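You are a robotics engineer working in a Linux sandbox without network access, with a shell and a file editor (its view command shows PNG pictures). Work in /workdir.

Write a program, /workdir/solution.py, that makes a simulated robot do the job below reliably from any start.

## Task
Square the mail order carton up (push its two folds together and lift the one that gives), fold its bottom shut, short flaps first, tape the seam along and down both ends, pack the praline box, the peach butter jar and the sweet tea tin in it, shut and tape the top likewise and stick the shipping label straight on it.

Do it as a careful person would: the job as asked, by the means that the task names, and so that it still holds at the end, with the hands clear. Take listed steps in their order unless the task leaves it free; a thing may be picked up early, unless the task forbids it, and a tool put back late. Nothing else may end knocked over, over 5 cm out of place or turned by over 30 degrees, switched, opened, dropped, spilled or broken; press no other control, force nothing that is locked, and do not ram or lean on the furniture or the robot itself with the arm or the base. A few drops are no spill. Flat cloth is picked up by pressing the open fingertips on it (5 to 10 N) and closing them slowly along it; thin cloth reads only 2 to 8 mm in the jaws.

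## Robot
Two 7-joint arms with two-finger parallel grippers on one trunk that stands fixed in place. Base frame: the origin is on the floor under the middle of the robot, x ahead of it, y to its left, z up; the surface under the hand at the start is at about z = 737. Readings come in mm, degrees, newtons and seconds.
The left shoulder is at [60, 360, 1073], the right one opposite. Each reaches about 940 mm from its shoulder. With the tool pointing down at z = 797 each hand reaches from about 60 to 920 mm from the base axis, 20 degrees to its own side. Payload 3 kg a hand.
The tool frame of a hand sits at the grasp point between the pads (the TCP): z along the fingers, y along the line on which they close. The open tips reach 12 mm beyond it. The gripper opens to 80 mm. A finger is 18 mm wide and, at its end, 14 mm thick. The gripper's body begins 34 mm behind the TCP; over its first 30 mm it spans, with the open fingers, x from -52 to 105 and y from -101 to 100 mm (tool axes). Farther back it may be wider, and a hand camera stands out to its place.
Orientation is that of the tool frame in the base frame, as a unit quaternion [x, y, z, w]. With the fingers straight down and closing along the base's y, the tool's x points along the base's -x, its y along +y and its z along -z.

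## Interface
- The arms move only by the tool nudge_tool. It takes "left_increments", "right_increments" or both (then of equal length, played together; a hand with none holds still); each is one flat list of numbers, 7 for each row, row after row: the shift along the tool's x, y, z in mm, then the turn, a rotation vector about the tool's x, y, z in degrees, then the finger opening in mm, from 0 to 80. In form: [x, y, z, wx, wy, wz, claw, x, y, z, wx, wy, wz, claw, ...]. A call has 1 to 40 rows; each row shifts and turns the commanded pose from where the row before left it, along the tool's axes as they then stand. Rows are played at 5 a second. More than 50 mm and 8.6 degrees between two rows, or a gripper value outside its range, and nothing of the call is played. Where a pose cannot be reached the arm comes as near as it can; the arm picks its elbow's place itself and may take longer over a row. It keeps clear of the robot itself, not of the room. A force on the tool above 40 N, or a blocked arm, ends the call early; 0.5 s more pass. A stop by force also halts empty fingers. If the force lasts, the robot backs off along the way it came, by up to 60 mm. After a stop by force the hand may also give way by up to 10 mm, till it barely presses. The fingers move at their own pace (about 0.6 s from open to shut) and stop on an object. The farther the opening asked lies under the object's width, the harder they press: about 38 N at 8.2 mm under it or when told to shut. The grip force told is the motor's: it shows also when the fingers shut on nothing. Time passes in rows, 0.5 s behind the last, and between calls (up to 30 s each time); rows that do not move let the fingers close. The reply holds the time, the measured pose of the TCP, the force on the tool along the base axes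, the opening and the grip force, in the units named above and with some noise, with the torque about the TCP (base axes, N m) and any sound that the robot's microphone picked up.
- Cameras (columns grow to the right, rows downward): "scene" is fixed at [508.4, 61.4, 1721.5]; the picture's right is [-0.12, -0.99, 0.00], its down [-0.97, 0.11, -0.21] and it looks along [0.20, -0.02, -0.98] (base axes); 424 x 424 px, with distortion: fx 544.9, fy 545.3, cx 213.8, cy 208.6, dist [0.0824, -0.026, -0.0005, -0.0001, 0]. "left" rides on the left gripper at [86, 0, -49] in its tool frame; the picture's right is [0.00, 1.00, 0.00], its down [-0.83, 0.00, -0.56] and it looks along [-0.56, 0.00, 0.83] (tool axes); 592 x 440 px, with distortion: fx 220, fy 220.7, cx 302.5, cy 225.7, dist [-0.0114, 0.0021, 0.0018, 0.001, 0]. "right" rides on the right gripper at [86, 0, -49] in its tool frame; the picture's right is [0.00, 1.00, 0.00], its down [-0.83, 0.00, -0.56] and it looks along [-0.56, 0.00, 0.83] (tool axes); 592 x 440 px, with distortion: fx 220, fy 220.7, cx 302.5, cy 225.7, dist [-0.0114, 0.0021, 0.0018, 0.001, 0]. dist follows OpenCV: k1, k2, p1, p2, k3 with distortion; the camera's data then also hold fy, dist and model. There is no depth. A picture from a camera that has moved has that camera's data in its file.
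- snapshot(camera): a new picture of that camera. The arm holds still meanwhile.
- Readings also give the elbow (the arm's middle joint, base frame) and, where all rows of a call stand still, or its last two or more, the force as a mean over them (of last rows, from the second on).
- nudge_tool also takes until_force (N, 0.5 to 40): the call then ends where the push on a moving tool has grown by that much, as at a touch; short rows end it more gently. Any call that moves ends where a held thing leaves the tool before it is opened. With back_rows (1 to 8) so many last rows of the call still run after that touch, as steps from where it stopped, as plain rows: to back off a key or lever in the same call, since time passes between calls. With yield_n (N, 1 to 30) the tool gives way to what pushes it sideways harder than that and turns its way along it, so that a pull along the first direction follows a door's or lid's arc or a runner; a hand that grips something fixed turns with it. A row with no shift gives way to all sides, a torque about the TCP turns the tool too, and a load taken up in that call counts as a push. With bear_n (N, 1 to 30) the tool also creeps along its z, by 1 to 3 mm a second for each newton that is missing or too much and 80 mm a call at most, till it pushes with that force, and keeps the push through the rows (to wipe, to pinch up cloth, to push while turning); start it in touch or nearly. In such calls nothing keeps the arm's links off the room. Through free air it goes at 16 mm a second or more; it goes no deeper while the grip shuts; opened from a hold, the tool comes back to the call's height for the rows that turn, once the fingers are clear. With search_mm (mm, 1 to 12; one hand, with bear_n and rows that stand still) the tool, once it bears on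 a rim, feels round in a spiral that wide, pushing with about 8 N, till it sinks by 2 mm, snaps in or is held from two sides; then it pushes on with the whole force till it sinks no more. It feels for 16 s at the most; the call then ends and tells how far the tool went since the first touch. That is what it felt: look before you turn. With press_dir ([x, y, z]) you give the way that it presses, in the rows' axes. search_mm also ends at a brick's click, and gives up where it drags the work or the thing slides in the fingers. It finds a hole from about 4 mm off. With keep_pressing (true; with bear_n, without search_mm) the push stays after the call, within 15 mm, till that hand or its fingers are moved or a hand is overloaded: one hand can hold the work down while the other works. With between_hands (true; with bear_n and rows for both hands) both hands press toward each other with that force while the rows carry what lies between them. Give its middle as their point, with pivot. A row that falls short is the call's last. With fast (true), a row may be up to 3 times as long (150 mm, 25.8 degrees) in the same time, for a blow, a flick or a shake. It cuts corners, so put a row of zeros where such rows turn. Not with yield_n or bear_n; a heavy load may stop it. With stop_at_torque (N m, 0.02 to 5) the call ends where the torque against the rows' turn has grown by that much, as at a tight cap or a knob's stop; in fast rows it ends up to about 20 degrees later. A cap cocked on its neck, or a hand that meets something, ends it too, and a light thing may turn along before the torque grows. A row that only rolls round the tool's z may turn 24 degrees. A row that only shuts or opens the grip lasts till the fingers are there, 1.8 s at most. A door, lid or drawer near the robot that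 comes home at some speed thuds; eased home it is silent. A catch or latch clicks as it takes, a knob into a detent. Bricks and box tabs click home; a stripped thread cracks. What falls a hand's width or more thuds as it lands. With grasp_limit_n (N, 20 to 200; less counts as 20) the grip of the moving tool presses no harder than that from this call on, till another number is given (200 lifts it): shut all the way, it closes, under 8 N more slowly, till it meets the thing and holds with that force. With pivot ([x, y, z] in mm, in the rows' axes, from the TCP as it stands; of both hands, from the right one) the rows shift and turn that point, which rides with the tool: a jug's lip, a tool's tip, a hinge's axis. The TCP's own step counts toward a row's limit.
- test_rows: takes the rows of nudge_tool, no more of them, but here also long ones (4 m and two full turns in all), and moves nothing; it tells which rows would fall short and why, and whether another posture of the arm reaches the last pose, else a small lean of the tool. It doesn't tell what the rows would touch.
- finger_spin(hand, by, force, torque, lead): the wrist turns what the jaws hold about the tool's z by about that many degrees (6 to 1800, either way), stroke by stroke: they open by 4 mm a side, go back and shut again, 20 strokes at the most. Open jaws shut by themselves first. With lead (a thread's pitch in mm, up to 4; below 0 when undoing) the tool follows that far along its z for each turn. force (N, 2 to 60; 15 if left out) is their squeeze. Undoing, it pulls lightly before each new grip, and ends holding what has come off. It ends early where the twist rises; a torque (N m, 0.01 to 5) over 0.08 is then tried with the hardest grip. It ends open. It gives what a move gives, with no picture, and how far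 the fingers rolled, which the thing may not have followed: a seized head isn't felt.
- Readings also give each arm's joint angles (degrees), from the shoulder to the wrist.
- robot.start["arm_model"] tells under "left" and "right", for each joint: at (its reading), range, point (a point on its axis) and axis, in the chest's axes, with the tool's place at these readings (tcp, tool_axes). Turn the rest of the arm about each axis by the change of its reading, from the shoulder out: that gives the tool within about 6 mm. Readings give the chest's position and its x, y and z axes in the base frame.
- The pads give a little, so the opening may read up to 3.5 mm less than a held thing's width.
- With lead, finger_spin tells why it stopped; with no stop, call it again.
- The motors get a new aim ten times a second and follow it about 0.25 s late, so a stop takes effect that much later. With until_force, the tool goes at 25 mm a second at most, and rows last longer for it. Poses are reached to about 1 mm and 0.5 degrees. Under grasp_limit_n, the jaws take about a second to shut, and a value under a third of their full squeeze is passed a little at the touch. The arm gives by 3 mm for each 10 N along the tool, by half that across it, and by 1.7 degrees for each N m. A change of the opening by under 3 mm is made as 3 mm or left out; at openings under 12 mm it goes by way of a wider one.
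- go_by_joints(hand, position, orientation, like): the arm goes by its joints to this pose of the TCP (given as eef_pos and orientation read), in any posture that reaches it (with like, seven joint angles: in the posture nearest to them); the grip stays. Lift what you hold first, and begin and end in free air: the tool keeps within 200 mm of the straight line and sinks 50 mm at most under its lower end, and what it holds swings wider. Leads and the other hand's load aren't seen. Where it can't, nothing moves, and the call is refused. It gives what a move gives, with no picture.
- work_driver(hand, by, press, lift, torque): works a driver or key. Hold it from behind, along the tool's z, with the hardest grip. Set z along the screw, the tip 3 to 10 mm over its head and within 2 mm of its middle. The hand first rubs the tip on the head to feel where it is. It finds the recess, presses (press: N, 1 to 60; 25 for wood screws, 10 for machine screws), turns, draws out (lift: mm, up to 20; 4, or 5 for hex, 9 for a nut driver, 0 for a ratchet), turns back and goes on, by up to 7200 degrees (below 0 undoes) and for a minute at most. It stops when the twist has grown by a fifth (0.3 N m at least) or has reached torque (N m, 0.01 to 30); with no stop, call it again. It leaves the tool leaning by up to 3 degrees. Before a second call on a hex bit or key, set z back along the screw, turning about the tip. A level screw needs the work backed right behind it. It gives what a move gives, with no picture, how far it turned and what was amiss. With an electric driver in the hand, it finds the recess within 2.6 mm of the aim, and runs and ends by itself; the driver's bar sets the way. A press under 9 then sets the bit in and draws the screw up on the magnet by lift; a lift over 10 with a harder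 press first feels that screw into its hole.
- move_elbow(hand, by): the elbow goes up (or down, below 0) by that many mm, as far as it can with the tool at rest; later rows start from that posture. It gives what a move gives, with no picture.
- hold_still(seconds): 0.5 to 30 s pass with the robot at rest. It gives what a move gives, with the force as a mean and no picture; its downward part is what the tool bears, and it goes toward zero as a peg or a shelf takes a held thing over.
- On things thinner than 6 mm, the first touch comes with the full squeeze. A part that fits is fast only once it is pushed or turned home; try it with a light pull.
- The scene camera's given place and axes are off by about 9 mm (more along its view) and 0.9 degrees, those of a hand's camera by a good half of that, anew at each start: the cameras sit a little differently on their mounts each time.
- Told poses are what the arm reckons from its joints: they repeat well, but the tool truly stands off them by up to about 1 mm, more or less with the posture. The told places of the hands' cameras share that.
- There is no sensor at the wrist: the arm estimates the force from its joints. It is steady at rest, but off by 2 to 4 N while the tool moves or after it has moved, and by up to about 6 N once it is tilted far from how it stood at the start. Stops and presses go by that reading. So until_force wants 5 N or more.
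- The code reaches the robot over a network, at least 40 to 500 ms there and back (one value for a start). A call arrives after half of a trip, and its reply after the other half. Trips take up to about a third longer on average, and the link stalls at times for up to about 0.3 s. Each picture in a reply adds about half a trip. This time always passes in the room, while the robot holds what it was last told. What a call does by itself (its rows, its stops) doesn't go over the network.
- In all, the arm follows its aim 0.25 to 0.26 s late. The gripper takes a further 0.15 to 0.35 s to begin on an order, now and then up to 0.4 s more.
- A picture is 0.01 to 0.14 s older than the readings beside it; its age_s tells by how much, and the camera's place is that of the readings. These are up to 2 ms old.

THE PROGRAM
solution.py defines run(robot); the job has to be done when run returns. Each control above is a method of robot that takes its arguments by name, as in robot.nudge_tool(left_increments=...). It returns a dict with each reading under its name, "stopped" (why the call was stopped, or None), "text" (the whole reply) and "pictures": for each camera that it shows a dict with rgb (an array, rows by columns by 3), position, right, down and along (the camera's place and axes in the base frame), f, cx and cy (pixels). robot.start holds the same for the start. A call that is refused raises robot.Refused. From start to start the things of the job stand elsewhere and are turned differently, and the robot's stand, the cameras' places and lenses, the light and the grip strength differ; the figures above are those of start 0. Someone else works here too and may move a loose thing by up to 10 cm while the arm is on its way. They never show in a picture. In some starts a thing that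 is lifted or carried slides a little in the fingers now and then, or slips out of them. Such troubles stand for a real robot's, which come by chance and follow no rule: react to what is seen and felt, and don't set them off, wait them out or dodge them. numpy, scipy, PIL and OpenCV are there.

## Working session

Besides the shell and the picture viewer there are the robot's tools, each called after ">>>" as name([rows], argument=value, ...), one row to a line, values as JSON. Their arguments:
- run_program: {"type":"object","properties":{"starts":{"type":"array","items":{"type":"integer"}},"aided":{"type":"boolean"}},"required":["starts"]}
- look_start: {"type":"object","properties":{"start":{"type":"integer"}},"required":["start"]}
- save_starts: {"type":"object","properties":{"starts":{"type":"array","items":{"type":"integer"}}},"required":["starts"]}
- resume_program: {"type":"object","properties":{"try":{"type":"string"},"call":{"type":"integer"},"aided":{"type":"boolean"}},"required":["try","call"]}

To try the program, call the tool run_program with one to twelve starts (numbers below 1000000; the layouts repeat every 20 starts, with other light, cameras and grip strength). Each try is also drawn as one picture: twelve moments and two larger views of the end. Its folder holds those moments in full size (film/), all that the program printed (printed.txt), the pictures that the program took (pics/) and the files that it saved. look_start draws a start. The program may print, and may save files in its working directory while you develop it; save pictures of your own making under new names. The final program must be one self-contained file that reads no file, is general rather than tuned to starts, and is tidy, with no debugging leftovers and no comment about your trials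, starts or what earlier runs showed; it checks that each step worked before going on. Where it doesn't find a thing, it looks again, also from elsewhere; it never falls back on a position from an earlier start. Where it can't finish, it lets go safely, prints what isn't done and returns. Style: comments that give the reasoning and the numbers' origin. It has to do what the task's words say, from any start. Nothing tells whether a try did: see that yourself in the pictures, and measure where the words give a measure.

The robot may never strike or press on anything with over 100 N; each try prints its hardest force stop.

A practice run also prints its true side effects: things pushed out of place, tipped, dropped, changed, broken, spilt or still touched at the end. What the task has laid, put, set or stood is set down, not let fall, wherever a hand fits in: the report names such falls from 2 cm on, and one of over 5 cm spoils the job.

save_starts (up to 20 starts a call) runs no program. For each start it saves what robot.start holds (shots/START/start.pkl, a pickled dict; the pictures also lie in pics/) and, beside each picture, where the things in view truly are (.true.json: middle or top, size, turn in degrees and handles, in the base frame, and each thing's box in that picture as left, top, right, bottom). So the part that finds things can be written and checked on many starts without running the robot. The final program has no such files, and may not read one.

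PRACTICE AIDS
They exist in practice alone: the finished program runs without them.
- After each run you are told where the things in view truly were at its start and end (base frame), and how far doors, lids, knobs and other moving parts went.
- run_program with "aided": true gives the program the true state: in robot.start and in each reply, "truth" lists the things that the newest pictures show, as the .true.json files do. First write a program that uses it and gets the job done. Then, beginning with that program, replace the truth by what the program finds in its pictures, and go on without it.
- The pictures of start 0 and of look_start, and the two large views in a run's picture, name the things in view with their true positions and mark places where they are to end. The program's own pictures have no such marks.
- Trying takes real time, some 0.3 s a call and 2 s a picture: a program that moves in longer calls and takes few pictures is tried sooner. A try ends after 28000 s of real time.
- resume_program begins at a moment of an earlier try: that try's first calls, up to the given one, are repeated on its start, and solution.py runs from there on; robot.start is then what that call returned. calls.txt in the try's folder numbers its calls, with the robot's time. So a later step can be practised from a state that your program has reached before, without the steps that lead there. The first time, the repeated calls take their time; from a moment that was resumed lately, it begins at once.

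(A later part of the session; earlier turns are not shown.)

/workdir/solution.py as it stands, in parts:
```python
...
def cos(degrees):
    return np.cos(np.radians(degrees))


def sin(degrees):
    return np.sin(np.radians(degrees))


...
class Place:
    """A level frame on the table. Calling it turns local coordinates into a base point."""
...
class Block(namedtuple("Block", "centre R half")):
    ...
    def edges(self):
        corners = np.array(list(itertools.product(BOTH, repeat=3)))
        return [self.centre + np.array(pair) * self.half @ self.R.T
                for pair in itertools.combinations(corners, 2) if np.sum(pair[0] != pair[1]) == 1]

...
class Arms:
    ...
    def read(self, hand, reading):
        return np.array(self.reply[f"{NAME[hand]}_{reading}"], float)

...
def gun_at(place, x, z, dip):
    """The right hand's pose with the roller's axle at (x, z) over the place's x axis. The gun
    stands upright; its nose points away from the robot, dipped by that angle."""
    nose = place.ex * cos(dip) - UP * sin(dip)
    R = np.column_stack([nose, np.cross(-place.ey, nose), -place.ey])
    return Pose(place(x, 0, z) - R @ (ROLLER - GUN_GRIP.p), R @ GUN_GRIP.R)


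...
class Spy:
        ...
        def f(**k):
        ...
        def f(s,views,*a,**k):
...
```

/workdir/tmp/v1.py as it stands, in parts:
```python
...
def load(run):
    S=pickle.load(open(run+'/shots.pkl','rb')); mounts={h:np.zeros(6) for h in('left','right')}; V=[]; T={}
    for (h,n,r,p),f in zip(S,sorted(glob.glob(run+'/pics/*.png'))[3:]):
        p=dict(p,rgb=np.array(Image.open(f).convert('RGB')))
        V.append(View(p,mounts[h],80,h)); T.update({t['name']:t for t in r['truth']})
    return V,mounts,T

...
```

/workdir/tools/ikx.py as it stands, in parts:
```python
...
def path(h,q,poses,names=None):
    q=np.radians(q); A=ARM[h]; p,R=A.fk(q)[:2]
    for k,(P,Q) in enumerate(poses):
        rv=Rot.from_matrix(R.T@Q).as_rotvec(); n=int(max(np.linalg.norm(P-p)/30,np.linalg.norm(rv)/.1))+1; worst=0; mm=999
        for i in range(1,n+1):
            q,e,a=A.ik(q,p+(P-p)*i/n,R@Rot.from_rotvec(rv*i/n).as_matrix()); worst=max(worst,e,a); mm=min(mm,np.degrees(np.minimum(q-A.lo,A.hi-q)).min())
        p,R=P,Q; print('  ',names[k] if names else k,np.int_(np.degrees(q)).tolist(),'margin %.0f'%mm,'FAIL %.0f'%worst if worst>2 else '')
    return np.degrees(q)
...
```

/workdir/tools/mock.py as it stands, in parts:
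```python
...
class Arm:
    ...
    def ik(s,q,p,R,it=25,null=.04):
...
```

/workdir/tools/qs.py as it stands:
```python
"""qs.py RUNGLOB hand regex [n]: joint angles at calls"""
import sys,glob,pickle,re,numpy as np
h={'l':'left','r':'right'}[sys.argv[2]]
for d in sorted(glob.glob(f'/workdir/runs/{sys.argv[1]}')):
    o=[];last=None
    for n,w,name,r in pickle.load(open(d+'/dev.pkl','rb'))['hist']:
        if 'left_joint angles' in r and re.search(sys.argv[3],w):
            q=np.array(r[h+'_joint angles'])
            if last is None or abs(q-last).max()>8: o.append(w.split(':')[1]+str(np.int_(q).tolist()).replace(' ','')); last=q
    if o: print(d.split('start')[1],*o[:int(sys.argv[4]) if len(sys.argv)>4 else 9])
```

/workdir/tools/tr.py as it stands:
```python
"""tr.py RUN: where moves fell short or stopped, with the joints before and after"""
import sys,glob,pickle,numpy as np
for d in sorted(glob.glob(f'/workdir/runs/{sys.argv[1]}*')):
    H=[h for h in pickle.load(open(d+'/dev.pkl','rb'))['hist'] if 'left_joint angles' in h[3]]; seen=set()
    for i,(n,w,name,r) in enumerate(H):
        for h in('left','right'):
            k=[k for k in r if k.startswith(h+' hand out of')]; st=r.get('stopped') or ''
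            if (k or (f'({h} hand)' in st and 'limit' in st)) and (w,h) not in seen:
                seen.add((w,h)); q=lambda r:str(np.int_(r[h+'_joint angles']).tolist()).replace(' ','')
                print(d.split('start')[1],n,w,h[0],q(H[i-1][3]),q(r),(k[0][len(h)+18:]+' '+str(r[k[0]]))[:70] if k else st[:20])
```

>>> run_program(starts=[87,89,92,96,98,101], aided=true)

```text
start 87: the program ran to its end; ended at 946 s after 469 calls; force stops 0; side effects: none; picture: runs/061_start87/film.png
truly, at the start (base frame, mm): mail order carton middle [677.0, 137.0, 749.0], turned -83.0 degrees; praline box middle [666.0, 416.0, 767.0], turned 90.0 degrees; mail order carton inside top [633.0, 132.0, 821.0], turned -83.0 degrees; peach butter jar middle [632.0, -191.0, 780.0], turned -73.0 degrees; sweet tea tin middle [574.0, 354.0, 781.0], turned 162.0 degrees; shipping label middle [762.0, 354.0, 822.0], turned -83.0 degrees; mail order carton back bottom flap middle [609.0, -12.0, 758.0], turned to 0.0 degrees (shut 90.0, open 0.0); mail order carton back wall middle [694.0, -2.0, 758.0], turned to 178.0 degrees (shut 90.0, open 0.0); mail order carton front bottom flap middle [592.0, 127.0, 749.0], turned to 0.0 degrees (shut 90.0, open 0.0); mail order carton left bottom flap middle [592.0, 157.0, 755.0], turned to 0.0 degrees (shut 90.0, open 0.0); mail order carton back top flap middle [780.0, 9.0, 758.0], turned to 0.0 degrees (shut 90.0, open 0.0); mail order carton left wall middle [674.0, 167.0, 755.0], turned to 2.0 degrees (shut 90.0, open 0.0); mail order carton front top flap middle [763.0, 147.0, 749.0], turned to 0.0 degrees (shut 90.0, open 0.0); mail order carton left top flap middle [756.0, 177.0, 755.0], turned to 0.0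 degrees (shut 90.0, open 0.0); red tape gun middle [777.0, -240.0, 776.0], turned 17.0 degrees; label feeder middle [793.0, 358.0, 785.0], turned -83.0 degrees
truly, at the end (base frame, mm): mail order carton middle [648.0, -35.0, 800.0], turned 180.0 degrees; shipping label middle [645.0, 6.0, 853.0], turned -91.0 degrees; mail order carton front top flap middle [649.0, 1.0, 850.0], turned to 90.3 degrees (shut 90.0, open 0.0); mail order carton back top flap middle [649.0, 73.0, 850.0], turned to 90.3 degrees (shut 90.0, open 0.0); mail order carton right top flap middle [582.0, 38.0, 846.0], turned to 89.9 degrees (shut 90.0, open 0.0); mail order carton back wall middle [649.0, 109.0, 800.0], turned to 90.2 degrees (shut 90.0, open 0.0); mail order carton left top flap middle [715.0, 37.0, 846.0], turned to 89.9 degrees (shut 90.0, open 0.0); mail order carton right wall middle [547.0, 38.0, 800.0], turned to 89.8 degrees (shut 90.0, open 0.0); mail order carton left wall middle [750.0, 36.0, 800.0], turned to 89.8 degrees (shut 90.0, open 0.0); red tape gun middle [778.0, -240.0, 776.0], turned 17.0 degrees; label feeder middle [793.0, 358.0, 785.0], turned -83.0 degrees
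truly, parts that move: mail order carton back bottom flap turns from 90 (shut) to 0 (open) degrees: 0 at the start, -1.6 to 90.3 on the way, 90 at the end; mail order carton back wall turns from 90 (shut) to 0 (open) degrees: 178 at the start, 45 to 178 on the way, 90.2 at the end; mail order carton front bottom flap turns from 90 (shut) to 0 (open) degrees: 0 at the start, -2.2 to 90.3 on the way, 90 at the end; mail order carton left bottom flap turns from 90 (shut) to 0 (open) degrees: 0 at the start, 0 to 99.8 on the way, 89.7 at the end; mail order carton back top flap turns from 90 (shut) to 0 (open) degrees: 0 at the start, -113.7 to 90.3 on the way, 90.3 at the end; mail order carton left wall turns from 90 (shut) to 0 (open) degrees: 2 at the start, 2 to 135 on the way, 89.8 at the end; mail order carton front top flap turns from 90 (shut) to 0 (open) degrees: 0 at the start, -113.2 to 90.3 on the way, 90.3 at the end; mail order carton left top flap turns from 90 (shut) to 0 (open) degrees: 0 at the start, -9.6 to 98.5 on the way, 89.9 at the end

start 89: the program ran to its end; ended at 1169 s after 530 calls; force stops 0; side effects: none; picture: runs/061_start89/film.png
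truly, at the start (base frame, mm): mail order carton middle [658.0, -44.0, 737.0], turned -80.0 degrees; praline box middle [661.0, 230.0, 755.0], turned 129.0 degrees; mail order carton inside top [614.0, -52.0, 809.0], turned -80.0 degrees; peach butter jar middle [564.0, -373.0, 768.0], turned -75.0 degrees; sweet tea tin middle [656.0, 125.0, 769.0], turned 102.0 degrees; shipping label middle [800.0, 130.0, 810.0], turned -52.0 degrees; mail order carton back bottom flap middle [598.0, -197.0, 746.0], turned to 0.0 degrees (shut 90.0, open 0.0); mail order carton back wall middle [683.0, -182.0, 746.0], turned to 178.0 degrees (shut 90.0, open 0.0); mail order carton back top flap middle [768.0, -167.0, 746.0], turned to 0.0 degrees (shut 90.0, open 0.0); mail order carton left bottom flap middle [571.0, -29.0, 743.0], turned to 0.0 degrees (shut 90.0, open 0.0); mail order carton front bottom flap middle [573.0, -60.0, 737.0], turned to 0.0 degrees (shut 90.0, open 0.0); red tape gun middle [775.0, -469.0, 764.0], turned -8.0 degrees; mail order carton left wall middle [653.0, -15.0, 743.0], turned to 2.0 degrees (shut 90.0, open 0.0); mail order carton left top flap middle [734.0, 0.0, 743.0], turned to 0.0 degrees (shut 90.0, open 0.0); mail order carton front top flap middle [743.0, -29.0, 737.0], turned to 0.0 degrees (shut 90.0, open 0.0); label feeder middle [825.0, 149.0, 773.0], turned -52.0 degrees
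truly, at the end (base frame, mm): mail order carton middle [626.0, -219.0, 788.0], turned -178.0 degrees; shipping label middle [620.0, -180.0, 840.0], turned -88.0 degrees; mail order carton back top flap middle [622.0, -111.0, 838.0], turned to 90.2 degrees (shut 90.0, open 0.0); mail order carton front top flap middle [625.0, -183.0, 838.0], turned to 90.2 degrees (shut 90.0, open 0.0); mail order carton right top flap middle [557.0, -149.0, 834.0], turned to 89.9 degrees (shut 90.0, open 0.0); mail order carton back wall middle [621.0, -75.0, 788.0], turned to 90.2 degrees (shut 90.0, open 0.0); mail order carton left top flap middle [689.0, -144.0, 834.0], turned to 89.9 degrees (shut 90.0, open 0.0); mail order carton right wall middle [522.0, -150.0, 788.0], turned to 89.8 degrees (shut 90.0, open 0.0); label feeder middle [825.0, 149.0, 773.0], turned -52.0 degrees; red tape gun middle [776.0, -469.0, 764.0], turned -8.0 degrees
truly, parts that move: mail order carton back bottom flap turns from 90 (shut) to 0 (open) degrees: 0 at the start, -1.5 to 90.3 on the way, 90 at the end; mail order carton back wall turns from 90 (shut) to 0 (open) degrees: 178 at the start, 45 to 178 on the way, 90.2 at the end; mail order carton back top flap turns from 90 (shut) to 0 (open) degrees: 0 at the start, -115.2 to 90.4 on the way, 90.2 at the end; mail order carton left bottom flap turns from 90 (shut) to 0 (open) degrees: 0 at the start, 0 to 100 on the way, 89.7 at the end; mail order carton front bottom flap turns from 90 (shut) to 0 (open) degrees: 0 at the start, -1.5 to 90.3 on the way, 90 at the end; mail order carton left wall turns from 90 (shut) to 0 (open) degrees: 2 at the start, 2 to 135 on the way, 89.8 at the end; mail order carton left top flap turns from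 90 (shut) to 0 (open) degrees: 0 at the start, -9.7 to 100.2 on the way, 89.9 at the end; mail order carton front top flap turns from 90 (shut) to 0 (open) degrees: 0 at the start, -115.4 to 90.3 on the way, 90.2 at the end

start 92: the program ran to its end; ended at 1148 s after 593 calls; force stops 1, the hardest at 40 N; side effects: praline box was let fall 2 cm into its place; picture: runs/061_start92/film.png
truly, at the start (base frame, mm): mail order carton middle [716.0, -35.0, 736.0], turned -86.0 degrees; praline box middle [690.0, 268.0, 754.0], turned 178.0 degrees; mail order carton inside top [671.0, -38.0, 808.0], turned -86.0 degrees; peach butter jar middle [651.0, -360.0, 768.0], turned -76.0 degrees; sweet tea tin middle [652.0, 171.0, 768.0], turned -172.0 degrees; shipping label middle [812.0, 176.0, 810.0], turned -86.0 degrees; mail order carton back bottom flap middle [638.0, -180.0, 745.0], turned to 0.0 degrees (shut 90.0, open 0.0); label feeder middle [843.0, 178.0, 772.0], turned -86.0 degrees; mail order carton left bottom flap middle [631.0, -10.0, 743.0], turned to 0.0 degrees (shut 90.0, open 0.0); mail order carton back wall middle [724.0, -175.0, 745.0], turned to 178.0 degrees (shut 90.0, open 0.0); mail order carton left wall middle [714.0, -5.0, 743.0], turned to 2.0 degrees (shut 90.0, open 0.0); mail order carton front bottom flap middle [629.0, -41.0, 736.0], turned to 0.0 degrees (shut 90.0, open 0.0); mail order carton back top flap middle [811.0, -169.0, 745.0], turned to 0.0 degrees (shut 90.0, open 0.0); red tape gun middle [794.0, -417.0, 763.0], turned 14.0 degrees; mail order carton left top flap middle [796.0, 0.0, 743.0], turned to 0.0 degrees (shut 90.0, open 0.0); mail order carton front top flap middle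 [802.0, -30.0, 736.0], turned to 0.0 degrees (shut 90.0, open 0.0)
truly, at the end (base frame, mm): mail order carton middle [674.0, -105.0, 787.0], turned -174.0 degrees; shipping label middle [664.0, -67.0, 839.0], turned -84.0 degrees; mail order carton back top flap middle [663.0, 3.0, 837.0], turned to 90.3 degrees (shut 90.0, open 0.0); mail order carton front top flap middle [670.0, -69.0, 837.0], turned to 90.3 degrees (shut 90.0, open 0.0); mail order carton right top flap middle [601.0, -40.0, 834.0], turned to 89.9 degrees (shut 90.0, open 0.0); mail order carton back wall middle [659.0, 38.0, 787.0], turned to 90.2 degrees (shut 90.0, open 0.0); mail order carton left top flap middle [732.0, -26.0, 834.0], turned to 89.9 degrees (shut 90.0, open 0.0); mail order carton right wall middle [565.0, -44.0, 787.0], turned to 89.8 degrees (shut 90.0, open 0.0); mail order carton left wall middle [768.0, -22.0, 787.0], turned to 89.8 degrees (shut 90.0, open 0.0); label feeder middle [843.0, 178.0, 772.0], turned -86.0 degrees; red tape gun middle [796.0, -418.0, 763.0], turned 14.0 degrees
truly, parts that move: mail order carton back bottom flap turns from 90 (shut) to 0 (open) degrees: 0 at the start, -1.8 to 90.3 on the way, 90 at the end; mail order carton left bottom flap turns from 90 (shut) to 0 (open) degrees: 0 at the start, 0 to 102 on the way, 89.7 at the end; mail order carton back wall turns from 90 (shut) to 0 (open) degrees: 178 at the start, 45 to 178 on the way, 90.2 at the end; mail order carton left wall turns from 90 (shut) to 0 (open) degrees: 2 at the start, 2 to 135 on the way, 89.8 at the end; mail order carton front bottom flap turns from 90 (shut) to 0 (open) degrees: 0 at the start, -0.7 to 90.1 on the way, 90 at the end; mail order carton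 back top flap turns from 90 (shut) to 0 (open) degrees: 0 at the start, -115.3 to 90.5 on the way, 90.3 at the end; mail order carton left top flap turns from 90 (shut) to 0 (open) degrees: 0 at the start, -8.4 to 100.5 on the way, 89.9 at the end; mail order carton front top flap turns from 90 (shut) to 0 (open) degrees: 0 at the start, -116 to 90.3 on the way, 90.3 at the end
Trying to open the carton: the flat carton has been moved.
Trying to stick the label on: stopped in row 1 (left hand): the force on the tool passed its limit at 40 N (the readings are from after the stop); the commanded pose is now the measured one.

start 96: the program ran to its end; ended at 1009 s after 513 calls; force stops 0; side effects: none; picture: runs/061_start96/film.png
truly, at the start (base frame, mm): mail order carton middle [703.0, -125.0, 752.0], turned -77.0 degrees; praline box middle [720.0, 155.0, 770.0], turned -20.0 degrees; mail order carton inside top [659.0, -135.0, 823.0], turned -77.0 degrees; peach butter jar middle [678.0, -417.0, 783.0], turned -68.0 degrees; sweet tea tin middle [720.0, 44.0, 783.0], turned -114.0 degrees; shipping label middle [912.0, 72.0, 825.0], turned -64.0 degrees; mail order carton back bottom flap middle [649.0, -281.0, 760.0], turned to 0.0 degrees (shut 90.0, open 0.0); mail order carton back wall middle [733.0, -262.0, 760.0], turned to 178.0 degrees (shut 90.0, open 0.0); mail order carton front bottom flap middle [619.0, -144.0, 752.0], turned to 0.0 degrees (shut 90.0, open 0.0); mail order carton left bottom flap middle [616.0, -114.0, 758.0], turned to 0.0 degrees (shut 90.0, open 0.0); mail order carton left wall middle [696.0, -96.0, 758.0], turned to 2.0 degrees (shut 90.0, open 0.0); mail order carton back top flap middle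 [818.0, -243.0, 760.0], turned to 0.0 degrees (shut 90.0, open 0.0); mail order carton left top flap middle [777.0, -78.0, 758.0], turned to 0.0 degrees (shut 90.0, open 0.0); red tape gun middle [734.0, -556.0, 779.0], turned -5.0 degrees
truly, at the end (base frame, mm): mail order carton middle [664.0, -233.0, 802.0], turned 168.0 degrees; shipping label middle [671.0, -190.0, 855.0], turned -102.0 degrees; mail order carton front top flap middle [671.0, -198.0, 853.0], turned to 90.2 degrees (shut 90.0, open 0.0); mail order carton back top flap middle [685.0, -127.0, 853.0], turned to 90.2 degrees (shut 90.0, open 0.0); mail order carton right top flap middle [613.0, -149.0, 849.0], turned to 89.9 degrees (shut 90.0, open 0.0); mail order carton left top flap middle [743.0, -175.0, 849.0], turned to 89.9 degrees (shut 90.0, open 0.0); mail order carton back wall middle [693.0, -92.0, 802.0], turned to 90.2 degrees (shut 90.0, open 0.0); mail order carton right wall middle [579.0, -142.0, 802.0], turned to 89.8 degrees (shut 90.0, open 0.0); mail order carton left wall middle [778.0, -182.0, 802.0], turned to 89.8 degrees (shut 90.0, open 0.0); red tape gun middle [735.0, -555.0, 779.0], turned -6.0 degrees; label feeder middle [940.0, 85.0, 787.0], turned -64.0 degrees
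truly, parts that move: mail order carton back bottom flap turns from 90 (shut) to 0 (open) degrees: 0 at the start, -2.1 to 90.3 on the way, 90 at the end; mail order carton back wall turns from 90 (shut) to 0 (open) degrees: 178 at the start, 45.3 to 178 on the way, 90.2 at the end; mail order carton front bottom flap turns from 90 (shut) to 0 (open) degrees: 0 at the start, -0.9 to 90.3 on the way, 90 at the end; mail order carton left bottom flap turns from 90 (shut) to 0 (open) degrees: 0 at the start, 0 to 101 on the way, 89.7 at the end; mail order carton left wall turns from 90 (shut) to 0 (open) degrees: 2 at the start, 2 to 134.7 on the way, 89.8 at the end; mail order carton back top flap turns from 90 (shut) to 0 (open) degrees: 0 at the start, -115 to 90.4 on the way, 90.2 at the end; mail order carton left top flap turns from 90 (shut) to 0 (open) degrees: 0 at the start, -8.9 to 99.1 on the way, 89.9 at the end; mail order carton front top flap turns from 90 (shut) to 0 (open) degrees: 0 at the start, -115.6 to 90.3 on the way, 90.2 at the end

start 98: the program ran to its end; ended at 484 s after 241 calls; force stops 0; side effects: mo gun is still touched; picture: runs/061_start98/film.png
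truly, at the start (base frame, mm): mail order carton middle [724.0, -72.0, 738.0], turned -82.0 degrees; praline box middle [696.0, 199.0, 756.0], turned 112.0 degrees; mail order carton inside top [680.0, -78.0, 809.0], turned -82.0 degrees; peach butter jar middle [605.0, -316.0, 769.0], turned -113.0 degrees; sweet tea tin middle [866.0, 63.0, 769.0], turned 40.0 degrees; shipping label middle [833.0, 190.0, 811.0], turned -104.0 degrees; mail order carton back bottom flap middle [659.0, -223.0, 746.0], turned to 0.0 degrees (shut 90.0, open 0.0); mail order carton front bottom flap middle [638.0, -84.0, 738.0], turned to 0.0 degrees (shut 90.0, open 0.0); mail order carton left bottom flap middle [638.0, -54.0, 744.0], turned to 0.0 degrees (shut 90.0, open 0.0); mail order carton back wall middle [744.0, -210.0, 746.0], turned to 178.0 degrees (shut 90.0, open 0.0); mail order carton left wall middle [719.0, -42.0, 744.0], turned to 2.0 degrees (shut 90.0, open 0.0); red tape gun middle [710.0, -413.0, 765.0], turned -6.0 degrees; mail order carton back top flap middle [830.0, -197.0, 746.0], turned to 0.0 degrees (shut 90.0, open 0.0); mail order carton front top flap middle [809.0, -59.0, 738.0], turned to 0.0 degrees (shut 90.0, open 0.0); mail order carton left top flap middle [801.0, -30.0, 744.0], turned to 0.0 degrees (shut 90.0, open 0.0)
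truly, at the end (base frame, mm): mail order carton middle [616.0, -120.0, 857.0], turned -13.0 degrees; praline box middle [691.0, 208.0, 756.0], turned 172.0 degrees; mail order carton inside top [632.0, -50.0, 902.0], turned -13.0 degrees; peach butter jar middle [571.0, -486.0, 769.0], turned -113.0 degrees; sweet tea tin middle [754.0, 287.0, 769.0], turned 70.0 degrees; shipping label middle [833.0, 190.0, 811.0], turned -104.0 degrees; red tape gun middle [449.0, -265.0, 1126.0], turned -18.0 degrees; mail order carton back bottom flap middle [641.0, -15.0, 908.0], turned to 90.3 degrees (shut 90.0, open 0.0); mail order carton left bottom flap middle [568.0, -35.0, 904.0], turned to 89.9 degrees (shut 90.0, open 0.0); mail order carton front bottom flap middle [624.0, -85.0, 908.0], turned to 90.2 degrees (shut 90.0, open 0.0); mail order carton right bottom flap middle [697.0, -65.0, 904.0], turned to 89.9 degrees (shut 90.0, open 0.0); mail order carton back wall middle [649.0, 20.0, 857.0], turned to 90.1 degrees (shut 90.0, open 0.0); mail order carton left wall middle [533.0, -27.0, 857.0], turned to 89.9 degrees (shut 90.0, open 0.0); mail order carton right wall middle [732.0, -73.0, 857.0], turned to 89.9 degrees (shut 90.0, open 0.0); mail order carton left top flap middle [533.0, -27.0, 775.0], turned to 0.3 degrees (shut 90.0, open 0.0); label feeder middle [863.0, 183.0, 773.0], turned -104.0 degrees
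truly, parts that move: mail order carton back bottom flap turns from 90 (shut) to 0 (open) degrees: 0 at the start, -1.5 to 90.3 on the way, 90.3 at the end; mail order carton front bottom flap turns from 90 (shut) to 0 (open) degrees: 0 at the start, 0 to 90.3 on the way, 90.2 at the end; mail order carton left bottom flap turns from 90 (shut) to 0 (open) degrees: 0 at the start, 0 to 102.2 on the way, 89.9 at the end; mail order carton back wall turns from 90 (shut) to 0 (open) degrees: 178 at the start, 45 to 178 on the way, 90.1 at the end; mail order carton left wall turns from 90 (shut) to 0 (open) degrees: 2 at the start, 2 to 135 on the way, 89.9 at the end; mail order carton back top flap turns from 90 (shut) to 0 (open) degrees: 0 at the start, -0.1 to 3.9 on the way, 1.5 at the end; mail order carton front top flap turns from 90 (shut) to 0 (open) degrees: 0 at the start, -0.4 to 1.6 on the way, 0 at the end; mail order carton left top flap turns from 90 (shut) to 0 (open) degrees: 0 at the start, 0 to 0.3 on the way, 0.3 at the end
Trying to tape the bottom: the right hand cannot get there.
Trying to tape the bottom: the right hand cannot get there.
Trying to tape the bottom: the right hand cannot get there.
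Trying to tape the bottom: the right hand cannot get there.

start 101: the program ran to its end; ended at 1089 s after 528 calls; force stops 0; side effects: none; picture: runs/061_start101/film.png
truly, at the start (base frame, mm): mail order carton middle [709.0, -55.0, 744.0], turned -94.0 degrees; praline box middle [729.0, 164.0, 762.0], turned -61.0 degrees; mail order carton inside top [665.0, -52.0, 816.0], turned -94.0 degrees; peach butter jar middle [605.0, -369.0, 775.0], turned -84.0 degrees; sweet tea tin middle [617.0, 191.0, 776.0], turned -99.0 degrees; shipping label middle [832.0, 143.0, 817.0], turned -94.0 degrees; mail order carton back bottom flap middle [615.0, -189.0, 753.0], turned to 0.0 degrees (shut 90.0, open 0.0); mail order carton back wall middle [701.0, -195.0, 753.0], turned to 178.0 degrees (shut 90.0, open 0.0); mail order carton back top flap middle [787.0, -200.0, 753.0], turned to 0.0 degrees (shut 90.0, open 0.0); red tape gun middle [739.0, -444.0, 771.0], turned 6.0 degrees; mail order carton front bottom flap middle [623.0, -50.0, 744.0], turned to 0.0 degrees (shut 90.0, open 0.0); mail order carton left bottom flap middle [629.0, -20.0, 750.0], turned to 0.0 degrees (shut 90.0, open 0.0); mail order carton left wall middle [711.0, -25.0, 750.0], turned to 2.0 degrees (shut 90.0, open 0.0); mail order carton front top flap middle [796.0, -61.0, 744.0], turned to 0.0 degrees (shut 90.0, open 0.0); mail order carton left top flap middle [794.0, -30.0, 750.0], turned to 0.0 degrees (shut 90.0, open 0.0); label feeder middle [863.0, 141.0, 780.0], turned -94.0 degrees
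truly, at the end (base frame, mm): mail order carton middle [647.0, -108.0, 795.0], turned 174.0 degrees; shipping label middle [646.0, -68.0, 847.0], turned -97.0 degrees; mail order carton front top flap middle [651.0, -72.0, 845.0], turned to 90.3 degrees (shut 90.0, open 0.0); mail order carton back top flap middle [658.0, 0.0, 845.0], turned to 90.3 degrees (shut 90.0, open 0.0); mail order carton right top flap middle [589.0, -29.0, 841.0], turned to 89.9 degrees (shut 90.0, open 0.0); mail order carton back wall middle [662.0, 35.0, 795.0], turned to 90.2 degrees (shut 90.0, open 0.0); mail order carton left top flap middle [720.0, -43.0, 841.0], turned to 89.9 degrees (shut 90.0, open 0.0); mail order carton right wall middle [553.0, -25.0, 795.0], turned to 89.8 degrees (shut 90.0, open 0.0); mail order carton left wall middle [756.0, -47.0, 795.0], turned to 89.8 degrees (shut 90.0, open 0.0); label feeder middle [863.0, 141.0, 780.0], turned -94.0 degrees; red tape gun middle [740.0, -443.0, 771.0], turned 6.0 degrees
truly, parts that move: mail order carton back bottom flap turns from 90 (shut) to 0 (open) degrees: 0 at the start, -1.6 to 90.3 on the way, 90 at the end; mail order carton back wall turns from 90 (shut) to 0 (open) degrees: 178 at the start, 46.7 to 178 on the way, 90.2 at the end; mail order carton back top flap turns from 90 (shut) to 0 (open) degrees: 0 at the start, -114.6 to 90.4 on the way, 90.3 at the end; mail order carton front bottom flap turns from 90 (shut) to 0 (open) degrees: 0 at the start, -1.5 to 90.3 on the way, 90 at the end; mail order carton left bottom flap turns from 90 (shut) to 0 (open) degrees: 0 at the start, 0 to 102.2 on the way, 89.7 at the end; mail order carton left wall turns from 90 (shut) to 0 (open) degrees: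 2 at the start, 2 to 133.3 on the way, 89.8 at the end; mail order carton front top flap turns from 90 (shut) to 0 (open) degrees: 0 at the start, -114.9 to 90.3 on the way, 90.3 at the end; mail order carton left top flap turns from 90 (shut) to 0 (open) degrees: 0 at the start, -8.5 to 99.8 on the way, 89.9 at the end
```

```bash
cd /workdir; export OMP_NUM_THREADS=1; python tools/tr.py 061 | cut -c1-200; python - <<'EOF'
import pickle,numpy as np
for n,w,name,r in pickle.load(open('runs/061_start98/dev.pkl','rb'))['hist']:
    v=[v for k,v in r.items() if 'out of' in k]
    if v: print(n,w,v[0][:150],np.int_(r['right_eef_pos']).tolist())
EOF
grep -B3 'has been moved' runs/061_start92/log.txt | cut -c1-170; grep 'FIT shape' runs/061_start92/log.txt | cut -c1-110 | head -7; grep -B4 'TROUBLE.*row 1' runs/061_start92/log.txt | cut -c1-140; grep -h 'peel_label.*w[01] r' runs/061_*/log.txt | cut -c1-70
```

```text
92 536 peel_label:1741 l [-11,48,29,98,-133,31,36] [-11,48,29,98,-134,32,37] stopped in row 1 (le
98 237 put_gun_back:1558 r [85,-89,-57,144,143,-32,-61] [83,-76,-64,138,164,-32,-88] , approached as far as the arm can row 2 (row 2: joint 5, 6 at its end
98 238 travel:1092 r [83,-76,-64,138,164,-32,-88] [83,-76,-64,138,163,-32,-88] , approached as far as the arm can row 2 (row 2: joint 5, 6 at its end
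237 put_gun_back:1558 row 2 (row 2: joint 5, 6 at its end (1 is at the shoulder); short by 13.0 mm and 6.0 degrees) [411, -251, 1143]
238 travel:1092 row 2 (row 2: joint 5, 6 at its end (1 is at the shoulder); short by 14.0 mm and 4.0 degrees) [413, -251, 1142]
239 travel:1092 row 2 (row 2: joint 5, 6 at its end (1 is at the shoulder); short by 14.0 mm and 4.0 degrees) [414, -251, 1141]
240 travel:1092 row 2 (row 2: joint 5, 6 at its end (1 is at the shoulder); short by 14.0 mm and 4.0 degrees) [415, -251, 1140]
241 travel:1092 row 2 (row 2: joint 5, 6 at its end (1 is at the shoulder); short by 14.0 mm and 4.0 degrees) [416, -251, 1139]
#86 open_carton:1252 nu t137 l[-1,1,1]F[0,-1,0]w32 r[0,0,0]F[1,0,0]w35 w2 b[0 -0 0 0] t[0 ? ? 0] in[671,-38,808] y-86 
#87 open_carton:1252 ho t138 l[-1,0,0]F[0,-1,0]w24 r[0,0,0]F[1,0,0]w24 w2 b[0 -0 0 0] t[0 ? ? 0] in[671,-38,808] y-86 
  FIT shape [22, 23] [688.2, -106.9, 734.5] 3.8 s0.47  0.6s
== TROUBLE Trouble('the flat carton has been moved') ['open_carton:1254']
  FIT shape [0, 1, 2, 3, 4, 5, 6, 7, 8, 9] [718.2, -105.0, 734.5] 4.0 s0.44  3.7s
  FIT shape [0, 1, 2, 3, 4, 5, 6, 7, 8, 9] [554.9, -13.3, 734.5] 3.7 s0.84  4.5s
  FIT shape [22, 23] [688.2, -106.9, 734.5] 3.8 s0.47  0.6s
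  FIT shape [24, 25, 26, 27, 28, 29, 30, 31, 32, 33] [720.2, -105.2, 734.7] 3.2 s0.43  1.4s
  FIT shape [24, 25, 26, 27, 28, 29, 30, 31, 32, 33] [564.8, -169.8, 734.7] 3.7 s0.84  2.1s
  FIT shape [36, 37] [721.5, -104.4, 734.7] 3.8 s0.42  0.6s
  FIT shape [116, 117] [664.2, -66.6, 839.2] 5.8 s0.80  0.3s
#533 peel_label:1738 nu t1038 l[0,0,-1]F[0,0,-3]w40 r[0,0,0]F[0,0,0]w80 w90 b[90 ? 90 90] t[90 90 90 90] in[667,-33,742] y-174 
#534 peel_label:1739 nu t1041 l[-2,0,0]F[0,-1,-1]w40 r[0,0,0]F[0,0,0]w80 w90 b[90 ? 90 90] t[90 90 90 90] in[667,-33,742] y-174 
#535 peel_label:1740 nu t1043 l[-1,0,-1]F[1,1,-1]w40 r[0,0,0]F[0,0,0]w80 w90 b[90 ? 90 90] t[90 90 90 90] in[667,-33,742] y-174 
#536 peel_label:1741 nu t1045 l[1,1,4]F[1,-1,0]w0 r[0,0,0]F[0,0,0]w80 w90 b[90 ? 90 90] t[90 90 90 90] in[667,-33,742] y-174 {'stopped': 'st
== TROUBLE Trouble('stopped in row 1 (left hand): the force on the tool passed its limit at 40 N (the readings are from after the s ['stick_
#507 peel_label:1741 nu t1037 l[2,-1,3]F[2,-1,3]w0 r[0,0,0]F[0,3,2]w80
#508 peel_label:1743 nu t1043 l[1,0,1]F[2,-1,-1]w0 r[0,0,0]F[-1,3,3]w8
#449 peel_label:1741 nu t896 l[-1,0,4]F[-2,4,7]w0 r[0,0,0]F[2,-2,0]w80
#450 peel_label:1743 nu t902 l[0,0,1]F[2,1,-1]w0 r[0,0,0]F[2,-2,0]w80 
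#509 peel_label:1741 nu t1115 l[1,1,3]F[-2,0,3]w0 r[0,0,0]F[3,2,0]w80 
#510 peel_label:1743 nu t1121 l[0,0,2]F[-2,-1,-1]w0 r[0,0,0]F[2,0,0]w8
#536 peel_label:1741 nu t1045 l[1,1,4]F[1,-1,0]w0 r[0,0,0]F[0,0,0]w80 
#573 peel_label:1741 nu t1099 l[2,0,2]F[3,-1,3]w0 r[0,0,0]F[1,0,0]w80 
#574 peel_label:1743 nu t1105 l[0,0,1]F[1,-2,0]w0 r[0,0,0]F[1,0,0]w80 
#492 peel_label:1741 nu t959 l[0,-2,6]F[-5,0,8]w0 r[0,0,0]F[-1,0,0]w80
#493 peel_label:1743 nu t965 l[0,0,1]F[0,0,1]w0 r[0,0,0]F[0,0,0]w80 w9
```

```bash
cd /workdir; export OMP_NUM_THREADS=1; python tools/qs.py '061_*' r 'lay_tape:16(0[89]|1[6-9])|put_gun' 5; sed -n '1616,1619p' solution.py; sed -n '/^class Shape/,/^def calibrate/p' prog/30_vision.py | head -70
```

```text
101 1608[-2,7,23,121,92,58,58] 1609[2,0,39,163,152,73,-75] 1618[0,-5,30,145,117,55,17] 1619[-1,-21,30,142,108,55,38] 1558[-20,31,10,114,-2,20,-16]
87 1608[23,12,2,114,92,60,61] 1609[29,2,15,157,149,70,-74] 1618[30,-5,11,148,130,52,-12] 1619[31,-19,11,145,119,43,7] 1558[13,36,-5,103,13,25,-19]
89 1608[13,4,5,125,89,66,57] 1609[20,-3,16,169,141,78,-74] 1618[19,-14,12,159,119,59,-3] 1619[20,-31,12,156,109,53,18] 1558[-8,35,-1,106,3,22,-4]
92 1608[19,15,-4,112,84,74,59] 1609[23,2,1,162,123,80,-70] 1618[21,-6,1,153,108,65,-8] 1619[25,-23,0,151,100,59,10] 1558[3,40,-11,98,24,29,-38]
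96 1608[22,12,-8,113,90,65,62] 1609[28,0,3,159,142,72,-71] 1618[24,-4,1,144,115,54,5] 1619[30,-17,-1,141,104,47,23] 1558[-4,33,-13,109,23,25,-30]
98 1608[26,3,-5,127,100,55,55] 1609[147,-9,-102,162,162,70,-88] 1618[120,-45,-83,145,151,22,-60] 1619[102,-38,-55,141,147,11,-37] 1558[83,-76,-64,138,164,-32,-88]
            if "snap" in self.arms.heard:
                break
        self.move({RIGHT: gun(-end - 50, -58, dip)}, 4)
        self.move({RIGHT: gun(-end - 50, 60, dip)}, 20)
class Shape:
    """The look of a rigid thing that rests on the table, in its own frame.

    outline: polylines of its top, about at one height; whole: the figure with all its edges;
    tints: (colour, points) for points that show in that colour from most sides."""

    def __init__(self, outline, yaws, tints=(), whole=None):
        self.top, self.whole = figure(outline, spacing=2.5), whole or figure(outline)
        self.yaws, self.tints = yaws, tints

    def search(self, views, table_z, near):
        """Correlate the outline, at every turn, with the pictures' edges laid onto the plane of
        the top (only edges at that height agree between views), and likewise the colours."""
        cell = 2.5
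        if near is None:
            xs, ys, allowed = np.arange(440, 1080, cell), np.arange(-780, 700, cell), True
        else:
            span = MOVED_BY + np.linalg.norm(self.top.points[:, :2], axis=1).max()
            xs, ys = (middle + np.arange(-span, span, cell) for middle in near.origin[:2])
            allowed = np.hypot(xs - near.origin[0], ys[:, None] - near.origin[1]) < MOVED_BY

        def mean_over_views(z, read):
            grid = table_grid(xs, ys, table_z + z)
            weights = [view.sample(view.free, grid) * np.minimum(1, (400 / np.linalg.norm(grid - view.position, axis=2)) ** 4)
                       for view in views]
            return np.float32(sum(read(view, grid) * w for view, w in zip(views, weights)) / (sum(weights) + 0.1 * len(views)))

        def correlate(image, points, weights):
            reach = int(abs(points[:, :2]).max() / cell) + 1
            kernel = np.zeros((2 * reach + 1, 2 * reach + 1), np.float32)
            column, row = np.int32(np.round(points[:, :2] / cell) + reach).T
            np.add.at(kernel, (row, column), weights / len(points))
            return cv2.filter2D(image, -1, kernel, borderType=cv2.BORDER_CONSTANT)

        ways = np.array([heading(a) for a in (0, 45, 90, 135)])[:, None, None]
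        along = mean_over_views(np.median(self.top.points[:, 2]), lambda view, grid: view.support(grid, ways))
        tints = [(mean_over_views(points[0][2], lambda view, grid: view.sample(view.tint(colour), grid)), np.array(points))
                 for colour, points in self.tints]
        found = []
        for yaw in self.yaws:
            R = turn(UP, yaw)
            points, (tx, ty, _) = self.top.points @ R.T, R @ self.top.tangents.T
            score = (correlate(along[0] - along[2], points, tx * tx - ty * ty)
                     + correlate(along[1] - along[3], points, 2 * tx * ty)) / 2
            for image, spots in tints:
                score += 0.5 * correlate(image, spots @ R.T, 1 / len(tints))
            row, column = np.unravel_index((score * allowed).argmax(), score.shape)
            found.append((score[row, column], xs[column], ys[row], yaw))
        return max(found)[1:]

    def find(self, views, table_z, near=None, free_height=False):
        """Where the thing is, on the whole table or near its last place, and how well it matches."""
        def place(x):
            return Place([x[0], x[1], x[3] if free_height else table_z], x[2])

        starts = [self.search(views, table_z, near)] + ([(*near.origin[:2], near.yaw)] if near else [])
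        x, support = max((refine(views, lambda x: self.whole.posed(place(x).origin, place(x).R),
                                 [*start, table_z][:3 + free_height], [2, 2, 1.5, 3][:3 + free_height])
                          for start in starts), key=lambda fit: fit[1])
        return place(x), support
```

```bash
cd /workdir; export OMP_NUM_THREADS=1; cat > tools/edges.py <<'EOF'
import glob,pickle,numpy as np
E,Gn=pickle.load(open('/workdir/tmp/edges.pkl','rb')) if glob.glob('/workdir/tmp/edges.pkl') else ({},{}); S={}
for d in sorted(glob.glob('/workdir/runs/0[5-9]*/dev.pkl')):
    st=pickle.load(open(d,'rb'))['stages']; n=int(d.split('start')[1].split('/')[0])%20
    if 2 in st and st[2][2].get('edge'):
        s=st[2][2]; f=lambda k:(*map(float,s[k][1]['origin'][:2]),s[k][1]['yaw']); E[n]=f('edge'); Gn[n]=f('gun'); S[n]=[round(x) for x in f('spot')]+[round(E[n][2])]
pickle.dump((E,Gn),open('/workdir/tmp/edges.pkl','wb')); print(str(dict(sorted(S.items()))).replace(', ',','))
EOF
python tools/edges.py; python - <<'EOF'
import sys; sys.path.insert(0,'tools')
from mock import ARM
G={}; exec(open('solution.py').read(),G); globals().update(G); A=ARM['right']
for top in (174,105):
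  for x,y in((610,-60),(632,-50),(632,20),(670,-50)):
    o=[]
    for yaw in(-14,-9,-4,3):
        b=Place([x,y,737],yaw); q=np.radians([20,10,0,115,90,60,60.])
        for X,z,d in [(80-18*i,12,94) for i in range(11)]+[(-104-16*sin(a),16*cos(a),94-.95*a) for a in range(0,91,4)]+[(-116,z,6) for z in range(-15,-55,-4)]:
            p=gun_at(b,X,top+z,d); q,e,a=A.ik(q,p.p,p.R); 
            if z==-15: q1=np.int_(np.degrees(q))
        o.append(q1[[1,3,4]].tolist())
    print(top,x,y,o)
EOF
```

```text
174 610 -60 [[-9, 164, 164], [-2, 168, 156], [-4, 170, 144], [-4, 171, 125]]
174 632 -50 [[2, 161, 164], [0, 164, 154], [-1, 166, 143], [-1, 167, 125]]
174 632 20 [[64, 147, 159], [6, 155, 163], [4, 158, 153], [2, 160, 137]]
174 670 -50 [[5, 156, 160], [3, 159, 149], [2, 161, 138], [2, 161, 122]]
105 610 -60 [[20, 161, 160], [15, 164, 153], [14, 165, 141], [14, 165, 123]]
105 632 -50 [[18, 158, 163], [16, 160, 152], [16, 161, 141], [16, 162, 124]]
105 632 20 [[38, 147, 159], [20, 152, 161], [19, 154, 151], [18, 156, 136]]
105 670 -50 [[19, 153, 159], [18, 155, 148], [18, 156, 137], [18, 156, 121]]Traceback (most recent call last):
  File "/workdir/tools/edges.py", line 4, in <module>
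    st=pickle.load(open(d,'rb'))['stages']; n=int(d.split('start')[1].split('/')[0])%20
       ~~~~~~~~~~~^^^^^^^^^^^^^^
EOFError: Ran out of input
```

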